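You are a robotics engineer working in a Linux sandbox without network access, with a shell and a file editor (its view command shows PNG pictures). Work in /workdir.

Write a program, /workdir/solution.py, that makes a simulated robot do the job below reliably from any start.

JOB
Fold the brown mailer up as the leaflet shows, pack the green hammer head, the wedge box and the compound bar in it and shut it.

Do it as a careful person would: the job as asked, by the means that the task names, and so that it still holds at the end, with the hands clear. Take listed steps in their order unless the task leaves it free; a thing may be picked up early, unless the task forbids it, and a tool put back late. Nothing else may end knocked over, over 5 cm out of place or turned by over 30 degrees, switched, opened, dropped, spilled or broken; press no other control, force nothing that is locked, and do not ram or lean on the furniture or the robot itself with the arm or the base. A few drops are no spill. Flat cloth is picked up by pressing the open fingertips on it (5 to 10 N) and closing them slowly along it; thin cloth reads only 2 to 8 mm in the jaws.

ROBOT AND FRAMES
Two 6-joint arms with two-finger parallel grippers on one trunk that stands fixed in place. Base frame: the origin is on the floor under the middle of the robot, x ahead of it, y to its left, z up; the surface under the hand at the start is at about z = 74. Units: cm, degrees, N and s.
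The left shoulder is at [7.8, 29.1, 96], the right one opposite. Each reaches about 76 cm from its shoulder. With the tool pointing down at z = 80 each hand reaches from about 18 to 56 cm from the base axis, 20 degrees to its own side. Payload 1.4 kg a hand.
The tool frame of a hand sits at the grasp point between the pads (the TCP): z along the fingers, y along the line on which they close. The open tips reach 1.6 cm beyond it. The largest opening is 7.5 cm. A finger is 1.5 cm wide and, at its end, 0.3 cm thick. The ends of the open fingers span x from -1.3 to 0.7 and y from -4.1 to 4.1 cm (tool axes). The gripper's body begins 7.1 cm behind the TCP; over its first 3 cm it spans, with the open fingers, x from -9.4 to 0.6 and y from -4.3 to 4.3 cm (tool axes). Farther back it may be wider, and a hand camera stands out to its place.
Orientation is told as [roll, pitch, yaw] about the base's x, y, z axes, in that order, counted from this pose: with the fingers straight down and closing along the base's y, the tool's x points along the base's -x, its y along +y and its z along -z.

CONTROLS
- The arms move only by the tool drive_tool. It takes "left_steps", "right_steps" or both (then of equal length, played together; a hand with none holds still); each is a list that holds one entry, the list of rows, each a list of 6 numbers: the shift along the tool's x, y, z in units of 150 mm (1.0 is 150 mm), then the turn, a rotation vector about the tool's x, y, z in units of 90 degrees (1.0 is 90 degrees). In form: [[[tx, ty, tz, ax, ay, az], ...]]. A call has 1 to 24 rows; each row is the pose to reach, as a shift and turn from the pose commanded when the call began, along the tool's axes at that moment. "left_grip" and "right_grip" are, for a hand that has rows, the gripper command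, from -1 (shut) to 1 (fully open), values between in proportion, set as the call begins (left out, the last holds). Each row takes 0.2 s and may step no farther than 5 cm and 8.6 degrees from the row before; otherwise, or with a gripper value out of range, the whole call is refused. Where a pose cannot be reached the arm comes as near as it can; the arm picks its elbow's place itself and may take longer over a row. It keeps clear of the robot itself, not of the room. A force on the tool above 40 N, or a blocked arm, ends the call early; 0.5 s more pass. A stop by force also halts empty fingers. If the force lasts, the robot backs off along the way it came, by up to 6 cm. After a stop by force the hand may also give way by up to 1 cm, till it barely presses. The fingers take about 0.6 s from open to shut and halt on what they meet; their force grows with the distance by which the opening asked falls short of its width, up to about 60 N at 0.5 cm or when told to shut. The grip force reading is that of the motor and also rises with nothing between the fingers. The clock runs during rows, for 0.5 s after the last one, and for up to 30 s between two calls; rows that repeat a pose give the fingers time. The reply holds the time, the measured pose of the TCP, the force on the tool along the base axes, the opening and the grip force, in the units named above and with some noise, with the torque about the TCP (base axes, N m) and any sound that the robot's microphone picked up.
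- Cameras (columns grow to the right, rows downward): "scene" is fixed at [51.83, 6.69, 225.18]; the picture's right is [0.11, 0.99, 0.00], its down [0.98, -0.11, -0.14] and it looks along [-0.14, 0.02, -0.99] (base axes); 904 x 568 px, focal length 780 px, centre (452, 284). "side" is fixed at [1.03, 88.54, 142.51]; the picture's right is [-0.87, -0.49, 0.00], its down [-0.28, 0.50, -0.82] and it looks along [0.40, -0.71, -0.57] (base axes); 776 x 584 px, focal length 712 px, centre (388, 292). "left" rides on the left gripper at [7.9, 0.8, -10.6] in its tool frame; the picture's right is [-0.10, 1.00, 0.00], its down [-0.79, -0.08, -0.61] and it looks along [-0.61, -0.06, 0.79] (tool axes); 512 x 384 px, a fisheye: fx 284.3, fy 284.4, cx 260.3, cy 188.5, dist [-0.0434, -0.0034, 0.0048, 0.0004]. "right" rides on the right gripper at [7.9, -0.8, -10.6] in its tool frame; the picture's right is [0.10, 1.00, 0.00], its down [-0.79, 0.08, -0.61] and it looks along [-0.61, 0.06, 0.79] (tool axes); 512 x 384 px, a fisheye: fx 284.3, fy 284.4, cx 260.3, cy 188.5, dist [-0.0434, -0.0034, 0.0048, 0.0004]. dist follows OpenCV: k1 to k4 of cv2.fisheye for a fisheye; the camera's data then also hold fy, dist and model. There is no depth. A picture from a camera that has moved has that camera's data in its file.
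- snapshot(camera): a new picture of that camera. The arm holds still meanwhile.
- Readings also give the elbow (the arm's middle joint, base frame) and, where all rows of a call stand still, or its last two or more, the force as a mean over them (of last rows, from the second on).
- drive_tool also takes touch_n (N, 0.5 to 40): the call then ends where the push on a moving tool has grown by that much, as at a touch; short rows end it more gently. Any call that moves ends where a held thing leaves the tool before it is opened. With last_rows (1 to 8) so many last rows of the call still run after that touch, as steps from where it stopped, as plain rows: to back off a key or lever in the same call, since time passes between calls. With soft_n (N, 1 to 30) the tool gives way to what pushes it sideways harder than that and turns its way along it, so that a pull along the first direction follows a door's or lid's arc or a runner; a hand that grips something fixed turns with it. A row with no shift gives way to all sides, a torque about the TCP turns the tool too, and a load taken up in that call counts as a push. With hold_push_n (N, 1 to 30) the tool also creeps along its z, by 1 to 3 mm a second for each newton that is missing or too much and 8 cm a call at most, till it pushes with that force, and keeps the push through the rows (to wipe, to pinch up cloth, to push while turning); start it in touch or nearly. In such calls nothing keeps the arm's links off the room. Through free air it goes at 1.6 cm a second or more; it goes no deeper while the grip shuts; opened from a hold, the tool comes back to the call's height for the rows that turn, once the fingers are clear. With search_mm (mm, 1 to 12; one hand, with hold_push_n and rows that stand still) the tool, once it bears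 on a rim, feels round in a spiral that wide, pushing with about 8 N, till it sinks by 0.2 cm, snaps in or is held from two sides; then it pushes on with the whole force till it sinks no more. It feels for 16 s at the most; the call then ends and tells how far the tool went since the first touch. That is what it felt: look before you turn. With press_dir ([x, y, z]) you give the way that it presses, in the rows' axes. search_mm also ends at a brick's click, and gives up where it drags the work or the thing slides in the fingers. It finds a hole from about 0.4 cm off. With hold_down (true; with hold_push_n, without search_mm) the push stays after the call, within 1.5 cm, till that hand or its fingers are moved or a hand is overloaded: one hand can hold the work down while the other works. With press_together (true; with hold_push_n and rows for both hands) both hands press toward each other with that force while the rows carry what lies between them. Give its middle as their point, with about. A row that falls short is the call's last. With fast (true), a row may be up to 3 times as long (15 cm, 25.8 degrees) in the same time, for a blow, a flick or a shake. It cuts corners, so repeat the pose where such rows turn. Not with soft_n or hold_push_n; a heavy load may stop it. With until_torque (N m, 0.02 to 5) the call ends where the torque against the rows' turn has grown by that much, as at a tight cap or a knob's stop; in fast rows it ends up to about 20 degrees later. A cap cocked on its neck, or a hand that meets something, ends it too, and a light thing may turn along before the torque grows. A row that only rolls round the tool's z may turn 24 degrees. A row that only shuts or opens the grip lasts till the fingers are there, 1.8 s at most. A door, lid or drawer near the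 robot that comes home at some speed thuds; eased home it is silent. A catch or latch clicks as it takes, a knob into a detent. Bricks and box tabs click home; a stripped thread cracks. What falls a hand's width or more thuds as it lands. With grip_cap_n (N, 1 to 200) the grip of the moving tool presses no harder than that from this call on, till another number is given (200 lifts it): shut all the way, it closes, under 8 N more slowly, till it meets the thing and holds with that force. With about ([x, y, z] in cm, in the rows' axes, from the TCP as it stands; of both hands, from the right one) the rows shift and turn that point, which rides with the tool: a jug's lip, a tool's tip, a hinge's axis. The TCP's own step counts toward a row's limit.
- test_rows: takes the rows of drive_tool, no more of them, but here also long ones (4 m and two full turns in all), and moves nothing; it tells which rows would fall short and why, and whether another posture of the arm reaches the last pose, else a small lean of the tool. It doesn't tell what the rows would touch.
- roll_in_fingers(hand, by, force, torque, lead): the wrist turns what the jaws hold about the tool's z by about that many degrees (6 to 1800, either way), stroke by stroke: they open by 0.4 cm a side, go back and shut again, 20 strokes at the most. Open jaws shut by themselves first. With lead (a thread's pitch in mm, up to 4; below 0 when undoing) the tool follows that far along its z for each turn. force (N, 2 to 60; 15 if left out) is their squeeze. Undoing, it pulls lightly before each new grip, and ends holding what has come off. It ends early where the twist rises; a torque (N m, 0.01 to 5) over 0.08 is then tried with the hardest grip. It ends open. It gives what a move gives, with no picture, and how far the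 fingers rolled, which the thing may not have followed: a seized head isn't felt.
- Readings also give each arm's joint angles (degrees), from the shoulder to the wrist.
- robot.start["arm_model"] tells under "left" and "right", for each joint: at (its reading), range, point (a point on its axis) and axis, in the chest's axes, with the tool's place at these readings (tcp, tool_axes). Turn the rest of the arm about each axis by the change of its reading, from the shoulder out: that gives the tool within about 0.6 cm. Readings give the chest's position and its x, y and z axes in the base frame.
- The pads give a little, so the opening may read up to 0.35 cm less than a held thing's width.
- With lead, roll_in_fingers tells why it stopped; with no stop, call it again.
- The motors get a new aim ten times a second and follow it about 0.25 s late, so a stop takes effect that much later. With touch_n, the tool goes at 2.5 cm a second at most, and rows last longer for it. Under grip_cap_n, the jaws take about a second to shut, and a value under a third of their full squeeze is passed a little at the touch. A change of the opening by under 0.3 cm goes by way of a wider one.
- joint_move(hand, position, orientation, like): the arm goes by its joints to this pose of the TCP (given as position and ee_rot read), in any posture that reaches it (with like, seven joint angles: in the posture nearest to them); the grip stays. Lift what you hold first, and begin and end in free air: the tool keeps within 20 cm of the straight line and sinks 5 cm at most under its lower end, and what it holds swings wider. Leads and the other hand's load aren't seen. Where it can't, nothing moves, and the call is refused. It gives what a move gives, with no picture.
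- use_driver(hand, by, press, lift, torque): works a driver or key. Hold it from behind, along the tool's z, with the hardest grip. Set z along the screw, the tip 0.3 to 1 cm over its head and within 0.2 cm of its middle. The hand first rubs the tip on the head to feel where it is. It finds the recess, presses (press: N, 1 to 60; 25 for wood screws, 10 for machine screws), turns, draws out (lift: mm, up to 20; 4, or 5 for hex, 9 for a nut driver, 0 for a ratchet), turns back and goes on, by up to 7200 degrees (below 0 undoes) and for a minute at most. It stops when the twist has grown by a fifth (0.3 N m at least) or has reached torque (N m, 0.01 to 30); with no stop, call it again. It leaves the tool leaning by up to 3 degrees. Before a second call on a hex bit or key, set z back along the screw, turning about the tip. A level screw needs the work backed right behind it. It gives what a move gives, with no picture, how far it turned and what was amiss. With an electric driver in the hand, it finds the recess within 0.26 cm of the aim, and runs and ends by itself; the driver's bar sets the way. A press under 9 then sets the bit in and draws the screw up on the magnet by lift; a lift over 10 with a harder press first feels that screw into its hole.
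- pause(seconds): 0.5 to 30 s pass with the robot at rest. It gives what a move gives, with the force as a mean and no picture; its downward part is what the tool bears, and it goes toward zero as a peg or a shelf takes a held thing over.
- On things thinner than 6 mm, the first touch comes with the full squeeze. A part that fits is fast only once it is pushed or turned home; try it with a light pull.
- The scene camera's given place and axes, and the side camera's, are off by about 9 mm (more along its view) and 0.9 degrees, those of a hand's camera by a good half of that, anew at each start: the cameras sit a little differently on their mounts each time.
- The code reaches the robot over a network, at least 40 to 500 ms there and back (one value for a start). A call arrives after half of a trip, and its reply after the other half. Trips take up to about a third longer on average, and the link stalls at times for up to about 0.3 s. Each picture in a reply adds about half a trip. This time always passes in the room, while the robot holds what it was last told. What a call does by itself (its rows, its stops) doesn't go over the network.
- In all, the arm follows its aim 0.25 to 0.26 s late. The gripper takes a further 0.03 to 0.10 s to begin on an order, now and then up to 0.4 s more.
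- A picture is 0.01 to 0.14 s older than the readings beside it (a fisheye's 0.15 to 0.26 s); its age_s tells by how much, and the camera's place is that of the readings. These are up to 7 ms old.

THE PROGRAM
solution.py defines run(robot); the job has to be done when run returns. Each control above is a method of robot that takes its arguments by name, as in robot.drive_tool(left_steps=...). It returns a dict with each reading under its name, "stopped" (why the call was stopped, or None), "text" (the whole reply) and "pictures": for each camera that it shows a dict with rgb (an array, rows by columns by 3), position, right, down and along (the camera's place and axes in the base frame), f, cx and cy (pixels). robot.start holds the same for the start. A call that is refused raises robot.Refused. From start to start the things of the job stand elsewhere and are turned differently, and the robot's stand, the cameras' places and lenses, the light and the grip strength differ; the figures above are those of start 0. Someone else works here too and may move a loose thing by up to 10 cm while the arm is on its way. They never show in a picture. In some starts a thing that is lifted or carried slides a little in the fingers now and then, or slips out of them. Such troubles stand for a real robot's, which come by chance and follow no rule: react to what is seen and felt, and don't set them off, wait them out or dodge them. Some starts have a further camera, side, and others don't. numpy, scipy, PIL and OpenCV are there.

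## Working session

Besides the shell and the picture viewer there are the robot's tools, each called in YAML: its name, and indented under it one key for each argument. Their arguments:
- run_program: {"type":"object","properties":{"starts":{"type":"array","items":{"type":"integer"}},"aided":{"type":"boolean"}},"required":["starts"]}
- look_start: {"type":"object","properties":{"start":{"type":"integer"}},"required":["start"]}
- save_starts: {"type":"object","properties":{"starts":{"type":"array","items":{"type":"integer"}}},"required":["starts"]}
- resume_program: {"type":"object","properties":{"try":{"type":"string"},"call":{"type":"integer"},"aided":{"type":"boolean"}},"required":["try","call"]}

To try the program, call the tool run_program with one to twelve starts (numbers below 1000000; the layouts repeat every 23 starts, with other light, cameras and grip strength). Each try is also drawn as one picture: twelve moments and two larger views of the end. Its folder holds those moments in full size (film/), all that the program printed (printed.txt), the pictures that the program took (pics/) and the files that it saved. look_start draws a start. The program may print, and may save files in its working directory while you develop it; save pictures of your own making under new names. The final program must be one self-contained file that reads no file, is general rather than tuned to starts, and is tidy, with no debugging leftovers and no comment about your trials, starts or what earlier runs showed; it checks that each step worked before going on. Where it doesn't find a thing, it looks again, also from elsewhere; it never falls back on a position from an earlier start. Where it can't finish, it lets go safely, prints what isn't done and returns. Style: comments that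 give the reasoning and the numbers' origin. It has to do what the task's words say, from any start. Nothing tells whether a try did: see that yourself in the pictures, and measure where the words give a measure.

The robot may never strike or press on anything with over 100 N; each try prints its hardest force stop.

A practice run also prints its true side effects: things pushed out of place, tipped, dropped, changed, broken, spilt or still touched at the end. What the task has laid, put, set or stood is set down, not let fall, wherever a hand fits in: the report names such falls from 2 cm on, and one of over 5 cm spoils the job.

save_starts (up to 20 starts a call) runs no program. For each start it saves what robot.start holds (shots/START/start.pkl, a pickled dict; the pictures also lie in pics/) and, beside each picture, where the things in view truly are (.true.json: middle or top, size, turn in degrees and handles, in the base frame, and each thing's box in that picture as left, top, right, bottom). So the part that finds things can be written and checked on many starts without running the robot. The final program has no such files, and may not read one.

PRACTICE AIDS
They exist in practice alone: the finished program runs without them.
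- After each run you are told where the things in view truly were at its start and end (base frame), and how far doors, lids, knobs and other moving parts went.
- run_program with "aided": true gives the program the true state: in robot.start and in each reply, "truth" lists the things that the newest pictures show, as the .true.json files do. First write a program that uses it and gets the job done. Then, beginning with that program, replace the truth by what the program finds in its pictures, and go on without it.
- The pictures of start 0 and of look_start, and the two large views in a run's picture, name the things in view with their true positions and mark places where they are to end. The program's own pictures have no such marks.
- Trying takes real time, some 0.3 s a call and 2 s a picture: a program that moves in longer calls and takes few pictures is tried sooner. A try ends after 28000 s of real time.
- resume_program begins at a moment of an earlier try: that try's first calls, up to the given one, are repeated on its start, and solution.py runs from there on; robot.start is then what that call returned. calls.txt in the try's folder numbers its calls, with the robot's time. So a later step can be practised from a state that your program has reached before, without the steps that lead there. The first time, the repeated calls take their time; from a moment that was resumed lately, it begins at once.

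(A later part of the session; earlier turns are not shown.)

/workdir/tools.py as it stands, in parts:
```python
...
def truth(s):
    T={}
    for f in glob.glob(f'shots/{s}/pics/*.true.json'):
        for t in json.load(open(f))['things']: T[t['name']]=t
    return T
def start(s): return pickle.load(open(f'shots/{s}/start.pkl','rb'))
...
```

```bash
cd /workdir && cat src/kin.py src/arm.py src/dev0.py mk0.py show.py
```

```text
import numpy as np
from scipy.spatial.transform import Rotation

DOWN = np.diag([-1.0, 1.0, -1.0])
SIGN = {"left": 1.0, "right": -1.0}
Q_LOW = np.array([-148.0, -88, 2, -88, 2, -118])
Q_HIGH = np.array([173.0, 118, 175, 88, 178, 118])
Q_HOME = np.array([0.0, 0, 90, 0, 90, 0])


def turn(axis, degrees):
    axis = np.asarray(axis, float)
    x, y, z = axis / np.linalg.norm(axis)
    k = np.array([[0, -z, y], [z, 0, -x], [-y, x, 0]])
    a = np.radians(degrees)
    return np.eye(3) + np.sin(a) * k + (1 - np.cos(a)) * k @ k


def from_rpy(rpy):
    return Rotation.from_euler("xyz", rpy, degrees=True).as_matrix() @ DOWN


def to_rpy(R):
    return Rotation.from_matrix(R @ DOWN).as_euler("xyz", degrees=True)


def chain(hand, q):
    s = SIGN[hand]
    y = 30 * s
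    points = np.array([[6, y, 91.9], [8, y, 96], [8, y, 122.4], [32.5, y, 128.4], [39.9, y, 128.4], [43.43, y, 128.4]])
    axes = np.array([[0, 0, -s], [0, 1, 0], [0, 1, 0], [0, 1, 0], [0, 0, s], [-s, 0, 0]])
    R, t = np.eye(3), np.zeros(3)
    P, A = [], []
    for p, a, d in zip(points, axes, np.asarray(q) - Q_HOME):
        P.append(R @ p + t)
        A.append(R @ a)
        r = turn(a, d)
        t = t + R @ (p - r @ p)
        R = R @ r
    return R @ [56.53, y, 124.0] + t, R @ np.array([[0, 0, 1.0], [0, 1, 0], [-1, 0, 0]]), np.array(P), np.array(A)


def joints_for(hand, p, R):
    s = SIGN[hand]
    w = p - R @ [4.4, 0, 16.63] - [6, 30 * s, 96]
    az = np.degrees(np.arctan2(w[1], w[0]))
    M = turn([0, 0, 1], -az) @ R
    z = M[:, 2]
    swing = np.degrees(np.arcsin(np.clip(z[1], -1, 1)))
    pitch = np.degrees(np.arctan2(-z[2], z[0]))
    N = turn([0, 0, 1], -swing) @ turn([0, 1, 0], -pitch) @ M
    roll = np.degrees(np.arctan2(N[2, 1], N[1, 1]))
    r = np.hypot(w[0], w[1]) - 2 - 7.4 * np.cos(np.radians(pitch))
    h = w[2] + 7.4 * np.sin(np.radians(pitch))
    a, b, d = 26.4, np.hypot(24.5, 6), np.hypot(r, h)
    if d >= a + b or d < 2:
        return None
    q2 = 90 - np.degrees(np.arctan2(h, r) + np.arccos((a * a + d * d - b * b) / (2 * a * d)))
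    q3 = 180 - np.degrees(np.arccos((a * a + b * b - d * d) / (2 * a * b)) - np.arctan2(6, 24.5))
    return np.array([-s * az, q2, q3, pitch - q2 - q3 + 90, 90 + s * swing, -s * roll])


def margin(hand, p, R):
    q = joints_for(hand, p, R)
    if q is None:
        return -99.0
    return min((q - Q_LOW).min(), (Q_HIGH - q).min(), q[2] - 20)


UP = np.array([0.0, 0.0, 1.0])
RAD = np.pi / 180
TABLE = 74.0
OTHER = {"left": "right", "right": "left"}
TIP = {"left": np.array([-0.1, 0, 1.45]), "right": np.array([-0.1, 0, 1.58])}
STIFFNESS = np.array([72, 72, 72, 13, 12, 10]) * RAD
SAG = np.array([0, 0.04, 0.04, 0.3, 0.3, 0])


def unit(v):
    v = np.asarray(v, float)
    return v / np.linalg.norm(v)


def spin(rotvec):
    angle = np.linalg.norm(rotvec)
    return turn(rotvec, angle) if angle > 1e-9 else np.eye(3)


def rotvec(R):
    return Rotation.from_matrix(R).as_rotvec(degrees=True)


def sag(hand, q):
    p, R, P, A = chain(hand, q)
    masses = [(1.4, (P[1] + P[2]) / 2), (1.0, (P[2] + P[3]) / 2), (0.45, 0.2 * P[3] + 0.8 * P[4] + 5 * SIGN[hand] * A[4]),
              (0.4, P[5]), (0.7, p + R @ [-4.2, 0, -9.5])]
    torque = np.zeros(6)
    for k, (m, c) in enumerate(masses, 2):
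        r = c - P[:k]
        torque[:k] += 0.0981 * m * (r[:, 0] * A[:k, 1] - r[:, 1] * A[:k, 0])
    return SAG * torque


class Arm:
    def __init__(self, hand):
        self.hand = hand
        self.fix = np.zeros(17)
        self.foot = np.array([6, 30 * SIGN[hand], 91.9])
        self.order = None

    def real(self, p, R):
        q = joints_for(self.hand, p, R)
        p, R, _, _ = chain(self.hand, q + self.fix[:6] + sag(self.hand, q))
        B = spin([*self.fix[15:17], 0])
        return self.foot + self.fix[12:15] + B @ (p - self.foot), B @ R

    def read(self, p, R, push=None):
        B = spin([*self.fix[15:17], 0]).T
        q = joints_for(self.hand, self.foot + B @ (p - self.foot - self.fix[12:15]), B @ R)
        if q is None:
            raise ValueError(f"out of reach {self.hand} {p}")
        q = q - self.fix[:6] - sag(self.hand, q)
        if push is not None:
            p, R, P, A = chain(self.hand, q)
            q = q + np.cross(A, p + R @ TIP[self.hand] - P) @ push / 100 / STIFFNESS
        if (q < Q_LOW).any() or (q > Q_HIGH).any():
            print("LIMIT", self.hand, p.round(1), q.round(0))
        return chain(self.hand, q)[:2]


class Rig:
    def __init__(self, robot):
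        self.robot = robot
        self.last = robot.start
        self.arm = {h: Arm(h) for h in SIGN}
        for h in SIGN:
            self.arm[h].order = self.reading(h)

    def reading(self, h):
        return np.array(self.last[h + "_position"]), from_rpy(self.last[h + "_ee_rot"])

    def tip(self, h):
        p, R = self.arm[h].real(*self.reading(h))
        return p + R @ TIP[h], R

    def aim(self, h):
        return self.arm[h].aim

    def jump(self, h, pose):
        p, R = self.arm[h].read(pose[0] - pose[1] @ TIP[h], pose[1])
        self.last = self.robot.joint_move(hand=h, position=p.tolist(), orientation=to_rpy(R).tolist())
        self.arm[h].order = p, R
        self.arm[h].aim = (*pose[:2], np.zeros(3))

    def move(self, paths, step=2.0, width=None, rest=0, **options):
        paths = {h: [self.aim(h)] + list(path) for h, path in paths.items()}
        poses = {h: [] for h in paths}
        for k in range(1, max(map(len, paths.values()))):
            legs = {h: (path[min(k - 1, len(path) - 1)], path[min(k, len(path) - 1)]) for h, path in paths.items()}
            n = max(max(np.linalg.norm(b[0] - a[0]) / step, np.linalg.norm(rotvec(b[1] @ a[1].T)) / 7.5 + np.linalg.norm(b[2] - a[2]) / 4) for a, b in legs.values())
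            n = max(1, int(np.ceil(n - 0.05)))
            for h, (a, b) in legs.items():
                w = rotvec(b[1] @ a[1].T)
                for t in np.arange(1, n + 1) / n:
                    R = spin(w * t) @ a[1]
                    poses[h].append(self.arm[h].read(a[0] + t * (b[0] - a[0]) - R @ TIP[h], R, a[2] + t * (b[2] - a[2])))
                self.arm[h].aim = b
        for h in poses:
            poses[h] += [poses[h][-1] if poses[h] else self.arm[h].order] * rest
        count = max(map(len, poses.values()))
        for first in range(0, count, 24):
            call = dict(options)
            for h in poses:
                p0, R0 = self.arm[h].order
                part = poses[h][first:first + 24]
                call[h + "_steps"] = [[np.r_[R0.T @ (p - p0) / 15, rotvec(R0.T @ R) / 90].tolist() for p, R in part]]
                self.arm[h].order = part[-1]
                if width is not None:
                    call[h + "_grip"] = width / 3.75 - 1
            self.last = self.robot.drive_tool(**call)
            if self.last["stopped"]:
                print("STOPPED", self.last["stopped"])
                for h in poses:
                    self.arm[h].order = self.reading(h)
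                    self.arm[h].aim = (*self.tip(h), np.zeros(3))
                return False
        return True

import pickle,time
np.set_printoptions(precision=2,suppress=True,linewidth=200)
def ori(z,x):
    z=unit(z);x=unit(np.array(x,float)-z*(z@np.array(x,float)));return np.stack([x,np.cross(z,x),z],1)
def lean(az,tilt,xaz):
    "tool tilted so that it points towards azimuth az; camera side towards xaz"
    return turn([np.sin(az*RAD),-np.cos(az*RAD),0],tilt)@turn(UP,xaz-180)@DOWN
class Dev(Rig):
    def __init__(s,robot):
        super().__init__(robot);s.ang={};s.ims=[]
        for h in SIGN: s.arm[h].fix=np.array(FIX[h])
        s.look(None)
    def look(s,tag,cams=('scene','side'),keep=('side',)):
        seen={}
        for c in cams:
            r=s.robot.snapshot(camera=c)
            if tag and c in keep: s.ims.append((tag,c,r['pictures'][c],s.c))
            for t in r['truth']:
                if t['name']=='brown mailer': s.c=np.array([*t['centre'][:2],TABLE]);s.yaw=t['yaw'];s.B=turn(UP,t['yaw']);s.tilt=t['tilt']
                elif 'now' in t: seen[''.join(w[0] for w in t['name'].split()[2:])]=t['now']
        s.ang.update(seen)
        if tag: print(tag,'t',s.last['clock'],s.c[:2],s.yaw,s.tilt,{k:v for k,v in sorted(seen.items()) if abs(v)>.4})
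    def P(s,p,R,F=(0,0,0)): return s.c+s.B@np.array(p,float),s.B@R,s.B@np.array(F,float)
    def go(s,h,pts,R=None,say=None,F=(0,0,0),**kw):
        s.move({h:[s.P(p,R,F) if R is not None else s.P(*p) for p in pts]},**kw)
        if say: print('  ',say,h[0],'aim',s.B.T@(s.aim(h)[0]-s.c),'tip',s.B.T@(s.tip(h)[0]-s.c),'F',s.B.T@s.last[h+'_ft_force'],s.last[h+'_gripper_width'])
    def save(s): pickle.dump(s.ims,open('ims.pkl','wb'))
class Spy:
    def __init__(s,robot): s.r=robot;s.start=robot.start;s.Refused=robot.Refused;s.log=[]
    def __getattr__(s,name):
        def f(**kw):
            r=getattr(s.r,name)(**kw)
            s.log.append((name,kw,{k:v for k,v in r.items() if k!='pictures'}))
            for l in r['text'].split('\n'):
                if l and not l.startswith(('left_','right_','chest','clock','taken')) and 'joints allow' not in l and 'stops so far' not in l: print('   >>',l[:260])
            return r
        return f
def run(robot):
    spy=Spy(robot);d=Dev(spy)
    try: exp(d)
    finally: d.save();pickle.dump(spy.log,open('log.pkl','wb'))
import pickle,numpy as np,sys
Z=pickle.load(open('cal4.pkl','rb'))
fix={}
for h in('left','right'):
    z=Z['runs/004_start'+sys.argv[2],h];f=np.r_[z[:6]*2,z[6:12]/2,z[12:17]]
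    f[1:5]+=(z[17:21]*[.2,.2,1,1]-[.04,.04,.3,.3])*[8,5,.4,0];f[3]+=.06
    fix[h]=f.round(3).tolist()
open('solution.py','w').write(''.join(open(f).read() for f in['src/kin.py','src/arm.py','src/dev0.py',sys.argv[1]])+'\nFIX=%r\n'%fix)
from tools import *
import sys
run=sorted(glob.glob('runs/*'))[-1] if len(sys.argv)<2 or sys.argv[1]=='-' else glob.glob('runs/'+sys.argv[1]+'*')[0]
I=pickle.load(open(run+'/ims.pkl','rb'));o=[]
if len(sys.argv)>2: I=eval('I['+sys.argv[2]+']')
for tag,c,p,cen in I:
    im=p['rgb'];im=(255*np.clip(im/np.percentile(im,99.5),0,1)**.7).astype(np.uint8)
    if c in('side','scene'):
        u=project(p,cen+[3,0,7]);r=p['f']*27/np.linalg.norm(p['position']-cen);k=200/r
        im=cv2.warpAffine(im,np.array([[k,0,200-k*u[0]],[0,k,150-k*u[1]]]),(400,300),flags=cv2.INTER_CUBIC)
    else: im=cv2.resize(im[::-1,::-1],(400,300),interpolation=cv2.INTER_AREA)
    cv2.putText(im,tag,(4,16),0,.55,(255,255,0),1,cv2.LINE_AA);o.append(im)
n=4
while len(o)%n:o.append(o[0]*0)
cv2.imwrite('v/a.png',np.vstack([np.hstack(o[i:i+n]) for i in range(0,len(o),n)])[...,::-1])
```

View /workdir/start0/pics/000_side.png

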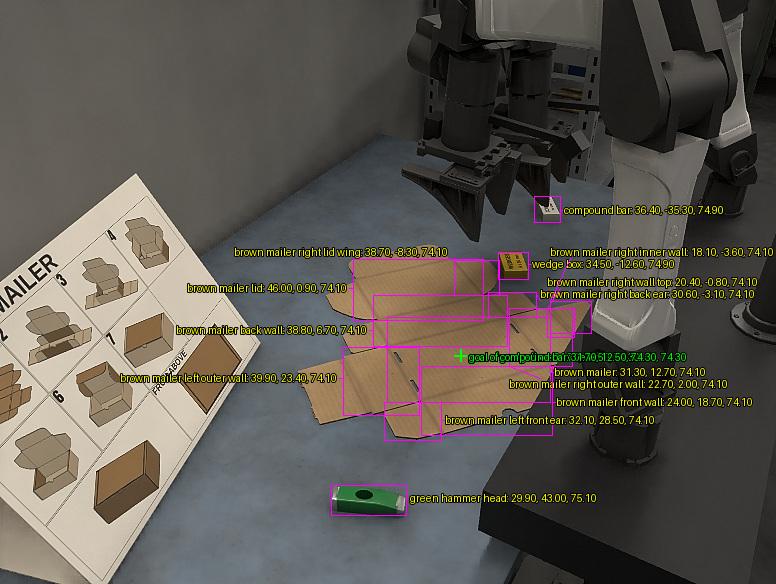

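View /workdir/start0/pics/000_scene.png

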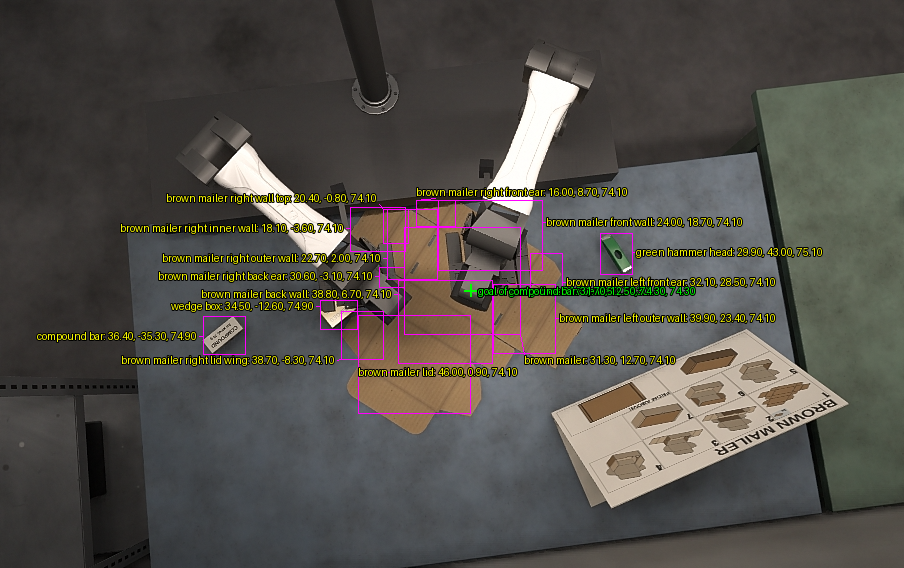

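```bash
cd /workdir && cat e1.py tools.py; cat shots/0/pics/*scene*.true.json 2>/dev/null | head -150; ls shots/0 shots/0/*
```

```text
def exp(d):
    h='right';Z=np.zeros(3);out=[]
    W=lambda p,R,F=Z:(np.array(p,float),R,np.array(F,float))
    d.jump('left',W([30,35,92],DOWN))
    for h,c in(('right',np.array([33,-40,74.])),('left',np.array([31,36,74.]))):
        d.jump(h,W(c+5*UP,DOWN));d.move({h:[]},width=0,rest=3)
        R0=turn(UP,-90*SIGN[h])@DOWN
        for ax,angs in((1,(-38,-30,-20,-10,0,10,20,30,38)),(0,(-50,-35,-20,-10,0,10,20,35,50))):
            if ax==0: R0=DOWN
            row=[]
            for a in angs:
                R=R0@turn(np.eye(3)[ax],a)
                d.move({h:[W(c+2*UP,d.aim(h)[1]),W(c+2*UP,R),W(c+.7*UP,R),W(c+.2*UP,R),W(c+.2*UP,R,-4*UP)]},rest=2,step=1)
                p,Rm=d.tip(h);row.append(p[2]-74);out.append(('top',h,p,Rm))
            print(h,ax,angs,np.array(row))
        d.move({h:[W(c+8*UP,R),W(c+8*UP,DOWN)]})
    h='right'
    d.jump(h,W([35,-52,82],DOWN));out.append(('pic',d.robot.snapshot(camera=h)['pictures'][h],*d.tip(h)))
    for name,yaw,w in(('+y',0,0),('+x',-90,0),('-x',90,0),('inner',0,7.5)):
        R=turn(UP,yaw)@DOWN;y=-51.5
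        if w: R=turn([1,0,0],40)@DOWN;y=-48
        d.move({h:[W([35,-58,78],d.aim(h)[1]),W([35,-58,78],R)]},width=w)
        for dep in((.3,.6,1,1.6,2.4,3.2,4,5,6,7) if not w else (-2.1,-1.7,-1,0,1)):
            d.move({h:[W([35,y-2.5,74-dep],R)]})
            for k in range(12):
                d.move({h:[W([35,y,74-dep],R)]},step=.6)
                p,Rm=d.tip(h)
                if y-p[1]>.9: break
                y+=.6
            y=p[1]+.3;out.append((name,h,p,Rm))
    d.move({h:[W([35,-56,78],R)]})
    pickle.dump(out,open('probe.pkl','wb'))
import json,pickle,glob,numpy as np,cv2
np.set_printoptions(precision=2,suppress=True,linewidth=200)
def truth(s):
    T={}
    for f in glob.glob(f'shots/{s}/pics/*.true.json'):
        for t in json.load(open(f))['things']: T[t['name']]=t
    return T
def start(s): return pickle.load(open(f'shots/{s}/start.pkl','rb'))
def project(p,X):
    d=np.asarray(X,float)-np.asarray(p['position'])
    x=d@np.asarray(p['right']);y=d@np.asarray(p['down']);z=d@np.asarray(p['along'])
    if p.get('model')=='fisheye':
        r=np.hypot(x,y)+1e-9;th=np.arctan2(r,z);k=p['dist']
        td=th*(1+k[0]*th**2+k[1]*th**4+k[2]*th**6+k[3]*th**8)
        return np.stack([p['cx']+p['f']*td*x/r,p['cy']+p['fy']*td*y/r],-1)
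    return np.stack([p['cx']+p['f']*x/z,p['cy']+p['f']*y/z],-1)
def rect(p,c,yaw,ext=(-28,28,-16,34),res=20,z=74.3):
    u=np.arange(ext[0],ext[1],1/res);v=np.arange(ext[3],ext[2],-1/res)
    U,V=np.meshgrid(u,v);a=np.radians(yaw)
    X=np.stack([c[0]+U*np.cos(a)-V*np.sin(a),c[1]+U*np.sin(a)+V*np.cos(a),U*0+z],-1)
    q=project(p,X).astype(np.float32)
    return cv2.remap(p['rgb'],q[...,0],q[...,1],cv2.INTER_CUBIC)
{"time_s": 0.0, "things": [{"name": "brown mailer", "centre": [31.3, 12.7, 74.1], "size": [20.6, 12.3, 0.3], "yaw": -129.0, "tilt": 0, "foot_top_z": [74.0, 74.3], "box": [404, 227, 520, 334]}, {"name": "green hammer head", "centre": [29.9, 43.0, 75.1], "size": [2.2, 8.4, 2.2], "yaw": 113.0, "tilt": 0, "foot_top_z": [74.0, 76.2], "box": [600, 233, 632, 274]}, {"name": "brown mailer inside", "top": [31.7, 12.5, 74.3], "size": [16.2, 9.6], "yaw": -129.0}, {"name": "wedge box", "centre": [34.5, -12.6, 74.9], "size": [6.0, 4.0, 1.8], "yaw": -58.0, "tilt": 0, "foot_top_z": [74.0, 75.8], "box": [320, 300, 357, 329]}, {"name": "compound bar", "centre": [36.4, -35.3, 74.9], "size": [7.5, 3.2, 1.8], "yaw": -57.0, "tilt": 0, "foot_top_z": [74.0, 75.8], "box": [203, 316, 245, 354]}, {"name": "brown mailer right back ear", "centre": [30.6, -3.1, 74.1], "handles": [[28.9, -4.6, 74.1]], "moves": "turns", "axis": [-0.78, 0.63, 0.0], "pivot": [32.5, -1.1, 74.1], "now": 0.0, "shut_open": [90.0, 0.0], "box": [379, 267, 404, 287]}, {"name": "brown mailer right wall top", "centre": [20.4, -0.8, 74.1], "moves": "turns", "axis": [-0.78, 0.63, 0.0], "pivot": [20.6, -0.5, 74.1], "now": 0.0, "shut_open": [90.0, 0.0], "box": [383, 209, 408, 243]}, {"name": "brown mailer right outer wall", "centre": [22.7, 2.0, 74.1], "moves": "turns", "axis": [-0.78, 0.63, 0.0], "pivot": [24.9, 4.7, 74.1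], "now": 0.0, "shut_open": [90.0, 0.0], "box": [387, 209, 437, 279]}, {"name": "brown mailer right inner wall", "centre": [18.1, -3.6, 74.1], "handles": [[16.6, -5.6, 74.1]], "moves": "turns", "axis": [-0.78, 0.63, 0.0], "pivot": [20.2, -1.1, 74.1], "now": 0.0, "shut_open": [90.0, 0.0], "box": [350, 207, 405, 251]}, {"name": "brown mailer right lid wing", "centre": [38.7, -8.3, 74.1], "handles": [[38.1, -11.0, 74.1]], "moves": "turns", "axis": [-0.78, 0.63, 0.0], "pivot": [40.1, -6.2, 74.1], "now": 0.0, "shut_open": [90.0, 0.0], "box": [341, 311, 383, 359]}, {"name": "brown mailer front wall", "centre": [24.0, 18.7, 74.1], "moves": "turns", "axis": [0.63, 0.78, 0.0], "pivot": [26.6, 16.6, 74.1], "now": 0.0, "shut_open": [90.0, 0.0], "box": [438, 200, 542, 270]}, {"name": "brown mailer back wall", "centre": [38.8, 6.7, 74.1], "moves": "turns", "axis": [-0.63, -0.78, 0.0], "pivot": [36.1, 8.8, 74.1], "now": -0.0, "shut_open": [90.0, 0.0], "box": [398, 280, 492, 363]}, {"name": "brown mailer right front ear", "centre": [16.0, 8.7, 74.1], "handles": [[15.0, 6.7, 74.1]], "moves": "turns", "axis": [-0.78, 0.63, 0.0], "pivot": [17.6, 10.9, 74.1], "now": -0.0, "shut_open": [90.0, 0.0], "box": [416, 200, 455, 226]}, {"name": "brown mailer lid", "centre": [46.0, 0.9, 74.1], "moves": "turns", "axis": [-0.63, -0.78, 0.0], "pivot": [41.3, 4.6, 74.1], "now": -0.0, "shut_open": [90.0, 0.0], "box": [358, 315, 470, 413]}, {"name": "brown mailer left front ear", "centre": [32.1, 28.5, 74.1], "handles": [[33.7, 30.0, 74.1]], "moves": "turns", "axis": [0.78, -0.63, 0.0], "pivot": [30.2, 26.5, 74.1], "now": -0.0, "shut_open": [90.0, 0.0], "box": [530, 253, 562, 293]}, {"name": "brown mailer left outer wall", "centre": [39.9, 23.4, 74.1], "moves": "turns", "axis": [0.78, -0.63, 0.0], "pivot":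 [37.8, 20.7, 74.1], "now": 0.0, "shut_open": [90.0, 0.0], "box": [493, 284, 555, 353]}]}shots/0/start.pkl

shots/0:
pics
start.pkl

shots/0/pics:
000_left.json
000_left.png
000_left.true.json
000_right.json
000_right.png
000_right.true.json
000_scene.json
000_scene.png
000_scene.true.json
000_side.json
000_side.png
000_side.true.json
```

```bash
cd /workdir && tail -2 solution.py; python3 -c "
from tools import *
for s in range(26):
    T=truth(s);S=start(s)
    print(s,T['brown mailer']['foot_top_z'],S['chest position'],S['arm_model']['left'].keys() if s==0 else '', S['arm_model']['left']['tcp'])
Z=pickle.load(open('cal4.pkl','rb'))
for k in Z: print(k,Z[k])
"; cat runs/012_start7/printed.txt | head -20
```

```text
FIX={'left': [-0.77, -0.06, -0.157, -1.011, -2.05, 2.06, -0.256, -0.245, -0.457, 0.181, -0.338, -0.086, -0.442, 0.331, -0.256, 0.38, -0.69], 'right': [-0.007, -0.052, -0.3, 0.056, 0.036, -2.581, -0.335, -0.081, 0.862, 0.211, -0.05, -0.138, 0.135, 0.093, -0.207, -0.221, -0.573]}
0 [74.0, 74.3] [-0.0, 0.01, 96.01] dict_keys(['at', 'range', 'point', 'axis', 'slides', 'tcp', 'tool_axes']) [29.07, 16.04, 3.77]
1 [74.0, 74.3] [-0.01, 0.01, 96.0]  [27.41, -0.28, 2.05]
2 [74.0, 74.3] [0.0, -0.0, 95.99]  [25.78, 29.62, -0.83]
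3 [74.0, 74.3] [-0.0, 0.01, 95.99]  [30.09, 14.33, 1.58]
4 [74.0, 74.3] [-0.0, -0.01, 95.98]  [27.34, 1.03, -0.77]
5 [74.0, 74.3] [-0.01, -0.0, 95.99]  [34.85, 18.42, -0.93]
6 [74.0, 74.3] [0.02, -0.01, 96.0]  [32.33, 8.87, -0.92]
7 [74.0, 74.3] [-0.01, -0.0, 96.01]  [30.85, 12.45, -0.78]
8 [74.0, 74.3] [0.02, 0.0, 96.01]  [31.12, 12.02, -0.8]
9 [74.0, 74.3] [0.0, 0.0, 96.01]  [31.18, 12.24, -0.81]
10 [74.0, 74.3] [0.0, 0.0, 96.01]  [36.1, 47.34, -0.61]
11 [74.0, 74.3] [0.01, -0.0, 96.0]  [32.09, 9.79, -0.9]
12 [74.0, 74.3] [-0.01, 0.01, 96.0]  [32.73, 21.84, 1.23]
13 [74.0, 74.3] [-0.01, -0.01, 95.97]  [26.86, 4.2, -0.89]
14 [74.0, 74.3] [0.01, 0.01, 95.99]  [36.15, 16.25, -0.73]
15 [74.0, 74.3] [-0.01, -0.0, 96.0]  [36.1, 16.89, -0.6]
16 [74.0, 74.3] [-0.01, -0.02, 95.99]  [26.92, 4.5, -0.77]
17 [74.0, 74.3] [0.03, -0.01, 96.01]  [32.05, 9.11, -0.73]
18 [74.0, 74.3] [0.01, -0.0, 96.01]  [32.68, 7.47, -0.96]
19 [74.0, 74.3] [0.02, 0.01, 95.99]  [33.62, 20.66, -0.89]
20 [74.0, 74.3] [-0.01, -0.0, 96.01]  [35.2, 17.85, -0.83]
21 [74.0, 74.3] [-0.0, 0.02, 96.01]  [27.21, 2.79, -0.72]
22 [74.0, 74.3] [0.01, -0.01, 95.99]  [34.75, 35.74, -1.08]
23 [74.0, 74.3] [-0.01, -0.01, 96.0]  [34.15, 19.54, -0.86]
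24 [74.0, 74.3] [0.01, 0.02, 96.0]  [27.2, -1.63, -0.62]
25 [74.0, 74.3] [0.0, -0.01, 96.0]  [35.89, 29.59, -0.79]
('runs/004_start18', 'left') [ 0.12  0.02  0.42 -0.16  0.45 -0.39 -0.3   0.72  0.75 -0.38 -0.45 -0.06  0.23 -0.16 -0.52  0.13 -1.04  0.22 -0.54  0.51  0.22  0.    0.    0.06  0.16  0.11 -0.13 -0.13 -0.05 -0.12 -0.21 -0.04  0.11]
('runs/004_start18', 'right') [-0.48 -0.3   0.54 -1.04 -1.51 -1.44  0.68  0.46 -2.21  0.14 -0.05 -0.52 -0.26  0.05  0.1  -0.58 -0.53  0.25 -0.08  0.12  0.17  0.   -0.05  0.08  0.54  0.09  0.13 -0.16 -0.11 -0.01 -0.   -0.16 -0.18]
('runs/004_start6', 'left') [ 0.07  0.05 -0.36  0.66  0.33 -0.01  0.44 -0.33  0.4  -0.21 -0.24  0.04  0.83 -0.05 -0.27 -0.01 -0.76  0.22  1.03  0.13  0.62  0.    0.01 -0.05  0.42  0.13 -0.07 -0.11 -0.1  -0.   -0.   -0.17 -0.08]
('runs/004_start6', 'right') [-0.27  0.1   0.02 -1.77 -1.58  0.99 -0.49  0.9   0.37  0.51  0.22  0.07 -1.27 -0.7   0.31 -0.36 -0.48  0.15  0.17  0.16  0.49  0.    0.01  0.    0.32  0.01  0.12 -0.28 -0.12 -0.07 -0.1  -0.28 -0.14]
('runs/004_start7', 'left') [-0.39 -0.02  0.04 -0.55 -1.02  1.03 -0.51 -0.49 -0.91  0.36 -0.68 -0.17 -0.44  0.33 -0.26  0.38 -0.69  0.19 -0.03  0.38  0.05  0.   -0.    0.01  0.11  0.02 -0.32 -0.23 -0.02  0.07 -0.06 -0.32 -0.22]
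('runs/004_start7', 'right') [-0.   -0.07 -0.11 -0.01  0.02 -1.29 -0.67 -0.16  1.72  0.42 -0.1  -0.28  0.14  0.09 -0.21 -0.22 -0.57  0.25  0.12  0.36  0.06  0.   -0.01 -0.02  0.28  0.13  0.35 -0.24 -0.05 -0.08 -0.1  -0.33 -0.34]
LIMIT right [ 32.4 -41.   77.2] [ -33.   33.  116.   51.   59. -118.]
LIMIT right [ 32.5 -41.   77.2] [ -34.   36.  113.   55.   59. -128.]
LIMIT right [ 32.5 -41.   76.5] [ -34.   37.  113.   54.   59. -128.]
LIMIT right [ 32.5 -41.   75.9] [ -34.   38.  113.   53.   59. -128.]
LIMIT right [ 32.5 -41.   75.4] [ -34.   38.  114.   52.   59. -128.]
LIMIT right [ 32.5 -41.   75.4] [ -34.   39.  114.   51.   60. -128.]
   >> right hand out of reach, approached as far as the arm can: row 16 (row 16: joint 6 at its end (1 is at the shoulder); short by 0.2 cm and 8.0 degrees)
LIMIT right [ 32.5 -41.   76.3] [ -34.   37.  113.   53.   60. -128.]
LIMIT right [ 32.5 -41.   77.2] [ -34.   36.  113.   55.   59. -128.]
LIMIT right [ 32.5 -40.9  77.3] [ -32.   33.  116.   51.   62. -124.]
LIMIT right [ 32.5 -40.9  77.3] [ -30.   30.  119.   48.   64. -121.]
LIMIT right [ 32.5 -40.9  76.7] [ -30.   31.  119.   46.   64. -121.]
LIMIT right [ 32.5 -40.9  76. ] [ -30.   32.  119.   45.   64. -121.]
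LIMIT right [ 32.5 -40.8  75.5] [ -30.   33.  119.   44.   64. -121.]
LIMIT right [ 32.5 -40.8  75.5] [ -30.   34.  120.   43.   65. -121.]
LIMIT right [ 32.5 -40.9  76.4] [ -30.   32.  119.   45.   65. -121.]
LIMIT right [ 32.5 -40.9  77.3] [ -30.   30.  119.   48.   64. -121.]
right 1 (-38, -30, -20, -10, 0, 10, 20, 30, 38) [2.05 2.37 2.16 2.47 2.3  2.23 2.08 2.03 1.89]
right 0 (-50, -35, -20, -10, 0, 10, 20, 35, 50) [1.7  2.03 2.28 2.36 2.38 2.36 2.25 2.13 1.86]
LIMIT left [30.8 36.5 77. ] [ -27.   30.  124.   48.   59. -126.]
```

```bash
cd /workdir && cat cal1.py cal4.py; ls runs/012_start7 runs/012_start7/film
```

```text
exec(open('src/kin.py').read())
from tools import *
from scipy.optimize import least_squares
from scipy.ndimage import map_coordinates
import sys
half=[(1.1,-12.85),(10,-12.85),None,(10.2,-12.6),(13.4,-12.45),(15.75,-11),(15.75,-6.9),None,(17.3,-5.87),(24.3,-5.6),(24.3,-4.5),None,(24.3,-2),(24.3,2),None,(24.3,4.5),(24.3,5.6),(17.3,5.87),None,(15.75,6.9),(15.75,11),(13.4,12.45),(11.5,12.55),None,(11.4,13.95),(13.1,15.5),(15,18.3),(15,22.2),(9.4,24.1),None,(8.75,25.2),(8.7,29),None,(6.7,31),(0,31)]
P=[];N=[];ID=[]
for k,(a,b) in enumerate(zip(half,half[1:])):
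    if a is None or b is None: continue
    a=np.array(a);b=np.array(b);L=np.linalg.norm(b-a);d=(b-a)/L
    for t in np.arange(0.4,L-0.3,0.5):
        for s in(1,-1):
            p=a+d*t;P.append([s*p[0],p[1],0]);N.append([s*d[1],-d[0],0]);ID.append(k)
P=np.array(P);N=np.array(N);ID=np.array(ID)
def moved(p,x):
    q=dict(p);R=Rotation.from_rotvec(x[3:6],degrees=True).as_matrix()
    q['position']=p['position']+x[:3]
    for k in('right','down','along'): q[k]=R@p[k]
    return q
def measure(p,X,Nw,W):
    im=p['rgb'].astype(np.float32);F=im[...,0]-im[...,2];G=im.sum(2)
    a=project(p,X);T=np.cross(Nw,[0,0,1]);t=project(p,X+.1*T)-a;t/=np.linalg.norm(t,axis=1)[:,None]
    n=np.stack([t[:,1],-t[:,0]],1);sc=((project(p,X+.1*Nw)-a)*n).sum(1)*10;n*=np.sign(sc)[:,None]
    s=np.arange(-W-4,W+4.1,.5);q=a[:,None]+s[None,:,None]*n[:,None]
    f=map_coordinates(F,[q[...,1],q[...,0]],order=1);g=map_coordinates(G,[q[...,1],q[...,0]],order=1)
    d=f[:,6:-10]-f[:,10:-6];i=d.argmax(1);r=np.arange(len(a))
    fi,fo=f[r,i+1],f[r,i+15];gi,go=g[r,i+1],g[r,i+15]
    ok=(fi/(gi+1)>.1)&(fo/(go+1)<.03)&(go>.4*gi)&(i>0)&(i<d.shape[1]-1)
    seg=np.stack([f[r,i+k] for k in range(2,15)],1)
    off=(np.clip((seg-fo[:,None])/(fi-fo+1e-6)[:,None],-.1,1.1).sum(1)-6.5)*.5
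    return ok,a+(s[i+8]+off)[:,None]*n,n,abs(sc)
def fit(p,X,Nw):
    x=np.zeros(6)
    for W in (35,20,10,5,4):
        ok,m,n,sc=measure(moved(p,x),X,Nw,W)
        fn=lambda x:np.r_[((project(moved(p,x),X[ok])-m[ok])*n[ok]).sum(1),x[:3]*W/15,x[3:]*W/60]
        x=least_squares(fn,x,loss='cauchy',f_scale=W/8).x
    return x,ok,m,n,fn(x)[:-6],sc
if __name__=='__main__':
  out={};E=[]
  for run in sorted(glob.glob('runs/004_*')):
    D=pickle.load(open(run+'/cal.pkl','rb'));o=[]
    T={t['name']:t for t in D[0][3]['truth']};c=np.array(T['brown mailer']['centre'])
    v=np.array(T['brown mailer right inner wall']['handles'][0])-T['brown mailer left inner wall']['handles'][0];yaw=np.degrees(np.arctan2(v[1],v[0]))
    Rb=turn([0,0,1],yaw);X=P@Rb.T+[c[0],c[1],74.3];Nw=N@Rb.T
    for tag,h,r,s in D:
        if tag!='cal':continue
        p=s['pictures'][h];x,ok,m,n,res,sc=fit(p,X,Nw)
        q=np.delete(r[h+'_joint angles'],2)
        if '6' in run: print(h,q,x,ok.sum(),round(np.median(abs(res)),2))
        E+=list(zip(ID[ok],-res/sc[ok]))
        pp={k:v for k,v in p.items() if k!='rgb'}
        o.append(dict(h=h,q=q,p=pp,x=x,X=X[ok],m=m[ok],n=n[ok],res=np.median(abs(res)),r=r,id=ID[ok],N=Nw[ok]))
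    out[run]=o
  E=np.array(E)
  for k in np.unique(ID): print(half[k],half[k+1],round(np.median(E[E[:,0]==k,1]),3))
  pickle.dump(out,open('cal1.pkl','wb'))
exec(open('cal3.py').read().split("for use,show")[0])
use='off mount bt br sag lash dir';ims=[];Z={}
for run,o in out.items():
    DD=pickle.load(open(run+'/cal.pkl','rb'))
    for h in SIGN:
        D=[d for d in o if d['h']==h]
        for a,b in zip([D[0]]+D,D): b['dq']=np.sign(b['q']-a['q'])
        D=[d for d in D if len(d['X'])>110 and d['res']<.2]
        FY=[feats(h,d) for d in D]
        A=np.array([np.hstack([F[u] for u in use.split()])*W[:,None] for F,y in FY]);Y=np.array([y*W for F,y in FY])
        w=np.ones(len(D))
        for it in range(10):
            a=(A*w[:,None,None]).reshape(-1,A.shape[2]);H=a.T@a+np.eye(a.shape[1]);z=np.linalg.solve(H,a.T@(Y*w[:,None]).ravel())
            r=Y-A@z;w=1/np.sqrt(1+(r**2).sum(1)/12)
        print(run[-7:],h[0],np.sqrt(((r/W)[w>.5]**2).mean(0)),'off',z[:6]*2,'mount',z[6:12]/2,'base',z[12:17],'\n     sag',z[17:21]*[.2,.2,1,1],'lash',z[21:27]*.3,'dir',z[27:]*.3)
        Z[run,h]=z
        L=mount[h];C=Rotation.from_rotvec(z[9:12]*.5*k).as_matrix()@L[3:].reshape(3,3)
        p=dict(D[0]['p']);p.update(position=L[:3]+z[6:9]*.5,right=C[:,0],down=C[:,1],along=C[:,2])
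        I=[s['pictures'][h]['rgb'] for t,hh,r,s in DD if t=='cal' and hh==h]
        im=np.mean(I[:16],0);im=(255*(im/255)**.6).astype(np.uint8)
        im=cv2.resize(im[120:230,150:380],None,fx=4,fy=4,interpolation=cv2.INTER_CUBIC)
        for s in(1,-1):
            for X in([.7,3.75*s,1.6],[.7,4.1*s,1.6],[-.7,3.75*s,1.6],[.7,3.75*s,0],[.7,3.75*s,-1.6]):
                u=(project(p,X)-[150,120]+.5)*4-.5;cv2.circle(im,tuple(int(round(a)) for a in u),2,(255,0,0),-1)
        ims.append(im)
print(np.sqrt(np.diag(np.linalg.inv(H)))[6:9]*.5)
pickle.dump(Z,open('cal4.pkl','wb'))
cv2.imwrite('v/a.png',np.vstack([np.hstack(ims[i:i+2]) for i in(0,2,4)])[...,::-1])
runs/012_start7:
calls.txt
film
film.png
ims.pkl
log.pkl
pics
printed.txt
solution.py

runs/012_start7/film:
00_0s.png
01_14s.png
02_29s.png
03_45s.png
04_61s.png
05_78s.png
06_96s.png
07_116s.png
08_137s.png
09_165s.png
10_196s.png
11_227s.png
```

```bash
cd /workdir && python3 -c "
from tools import *
T=truth(7)
for k in ('green hammer head','wedge box','compound bar'): print(T[k])
L=pickle.load(open('runs/012_start7/log.pkl','rb'))
for n,kw,r in L[:26]:
    if 'right_position' in r: print(n,r['clock'],r['right_position'],r['right_ee_rot'],r['right_ft_force'],len(kw.get('right_steps',[[]])[0]))
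"
```

```text
{'name': 'green hammer head', 'centre': [40.5, 47.3, 75.1], 'size': [2.2, 8.4, 2.2], 'yaw': -118.0, 'tilt': 0, 'foot_top_z': [74.0, 76.2], 'box': [469, 121, 511, 175]}
{'name': 'wedge box', 'centre': [23.8, -25.0, 74.9], 'size': [6.0, 4.0, 1.8], 'yaw': 45.0, 'tilt': 0, 'foot_top_z': [74.0, 75.8], 'box': [-1, 39, 47, 101]}
{'name': 'compound bar', 'centre': [46.6, -31.4, 74.9], 'size': [7.5, 3.2, 1.8], 'yaw': 21.0, 'tilt': 0, 'foot_top_z': [74.0, 75.8], 'box': [28, 169, 61, 209]}
joint_move 1.6 [36.14, -15.9, 95.13] [0.2, 0.2, 0.0] [-0.1, -0.7, -0.4] 0
joint_move 2.9 [32.98, -40.03, 80.67] [-0.3, -0.2, -2.7] [0.0, 0.5, 1.1] 0
drive_tool 4.5 [32.69, -39.89, 80.58] [0.1, 0.2, -2.6] [-0.2, 0.4, 0.1] 3
drive_tool 8.3 [32.51, -40.86, 77.29] [5.1, -35.0, 78.1] [-0.2, 2.0, 0.2] 22
drive_tool 10.9 [32.51, -40.55, 77.7] [4.3, -28.1, 78.5] [0.1, -0.1, 1.3] 10
drive_tool 13.6 [32.22, -40.06, 77.6] [4.2, -18.8, 79.0] [0.3, 0.2, 0.0] 10
drive_tool 16.2 [32.3, -39.77, 77.98] [3.6, -9.0, 79.7] [0.2, -0.4, 0.6] 10
drive_tool 18.8 [32.42, -39.32, 77.84] [3.3, 0.7, 80.4] [0.0, -0.5, 2.2] 10
drive_tool 21.4 [32.34, -39.06, 77.77] [2.9, 10.2, 80.7] [1.1, -0.3, 0.7] 10
drive_tool 24.0 [32.35, -38.74, 77.58] [2.6, 19.7, 81.1] [1.5, -0.2, -0.9] 10
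drive_tool 26.7 [32.66, -38.5, 77.44] [1.6, 29.3, 80.9] [0.4, -0.2, 1.0] 10
drive_tool 29.4 [32.63, -38.33, 77.22] [1.3, 37.1, 81.1] [-0.2, -0.3, -0.4] 10
drive_tool 34.8 [32.9, -41.25, 77.02] [46.7, 3.1, -7.8] [-1.3, 0.8, 0.2] 24
drive_tool 37.4 [32.99, -40.91, 77.51] [32.3, 2.9, -9.0] [-0.6, 0.7, 0.0] 10
drive_tool 40.1 [32.87, -40.18, 77.85] [18.0, 3.1, -9.5] [-1.7, -0.5, -0.1] 10
drive_tool 42.7 [32.84, -39.74, 77.94] [8.4, 2.7, -9.8] [-1.1, 0.5, 0.9] 10
drive_tool 45.3 [32.8, -39.35, 77.94] [-1.2, 2.2, -9.9] [-0.4, -0.5, -0.3] 10
drive_tool 48.0 [32.84, -39.01, 77.86] [-10.9, 2.1, -9.8] [-0.2, 0.8, 0.8] 10
drive_tool 50.6 [32.79, -38.63, 77.65] [-20.4, 1.4, -10.0] [-1.0, -1.0, 0.5] 10
drive_tool 53.2 [33.0, -38.2, 77.32] [-34.8, 0.7, -9.7] [0.1, 1.2, 0.0] 10
drive_tool 55.8 [33.1, -37.94, 76.77] [-49.2, -0.5, -9.6] [0.6, -0.1, 1.0] 10
drive_tool 58.6 [33.36, -39.31, 85.94] [-1.5, 1.9, -9.9] [1.3, 0.2, -0.6] 11
joint_move 59.7 [33.35, -39.33, 85.93] [-1.5, 1.9, -9.9] [0.0, 1.0, -0.3] 0
drive_tool 61.3 [33.35, -39.33, 85.94] [-1.5, 1.9, -9.9] [0.3, 0.3, 0.0] 0
```

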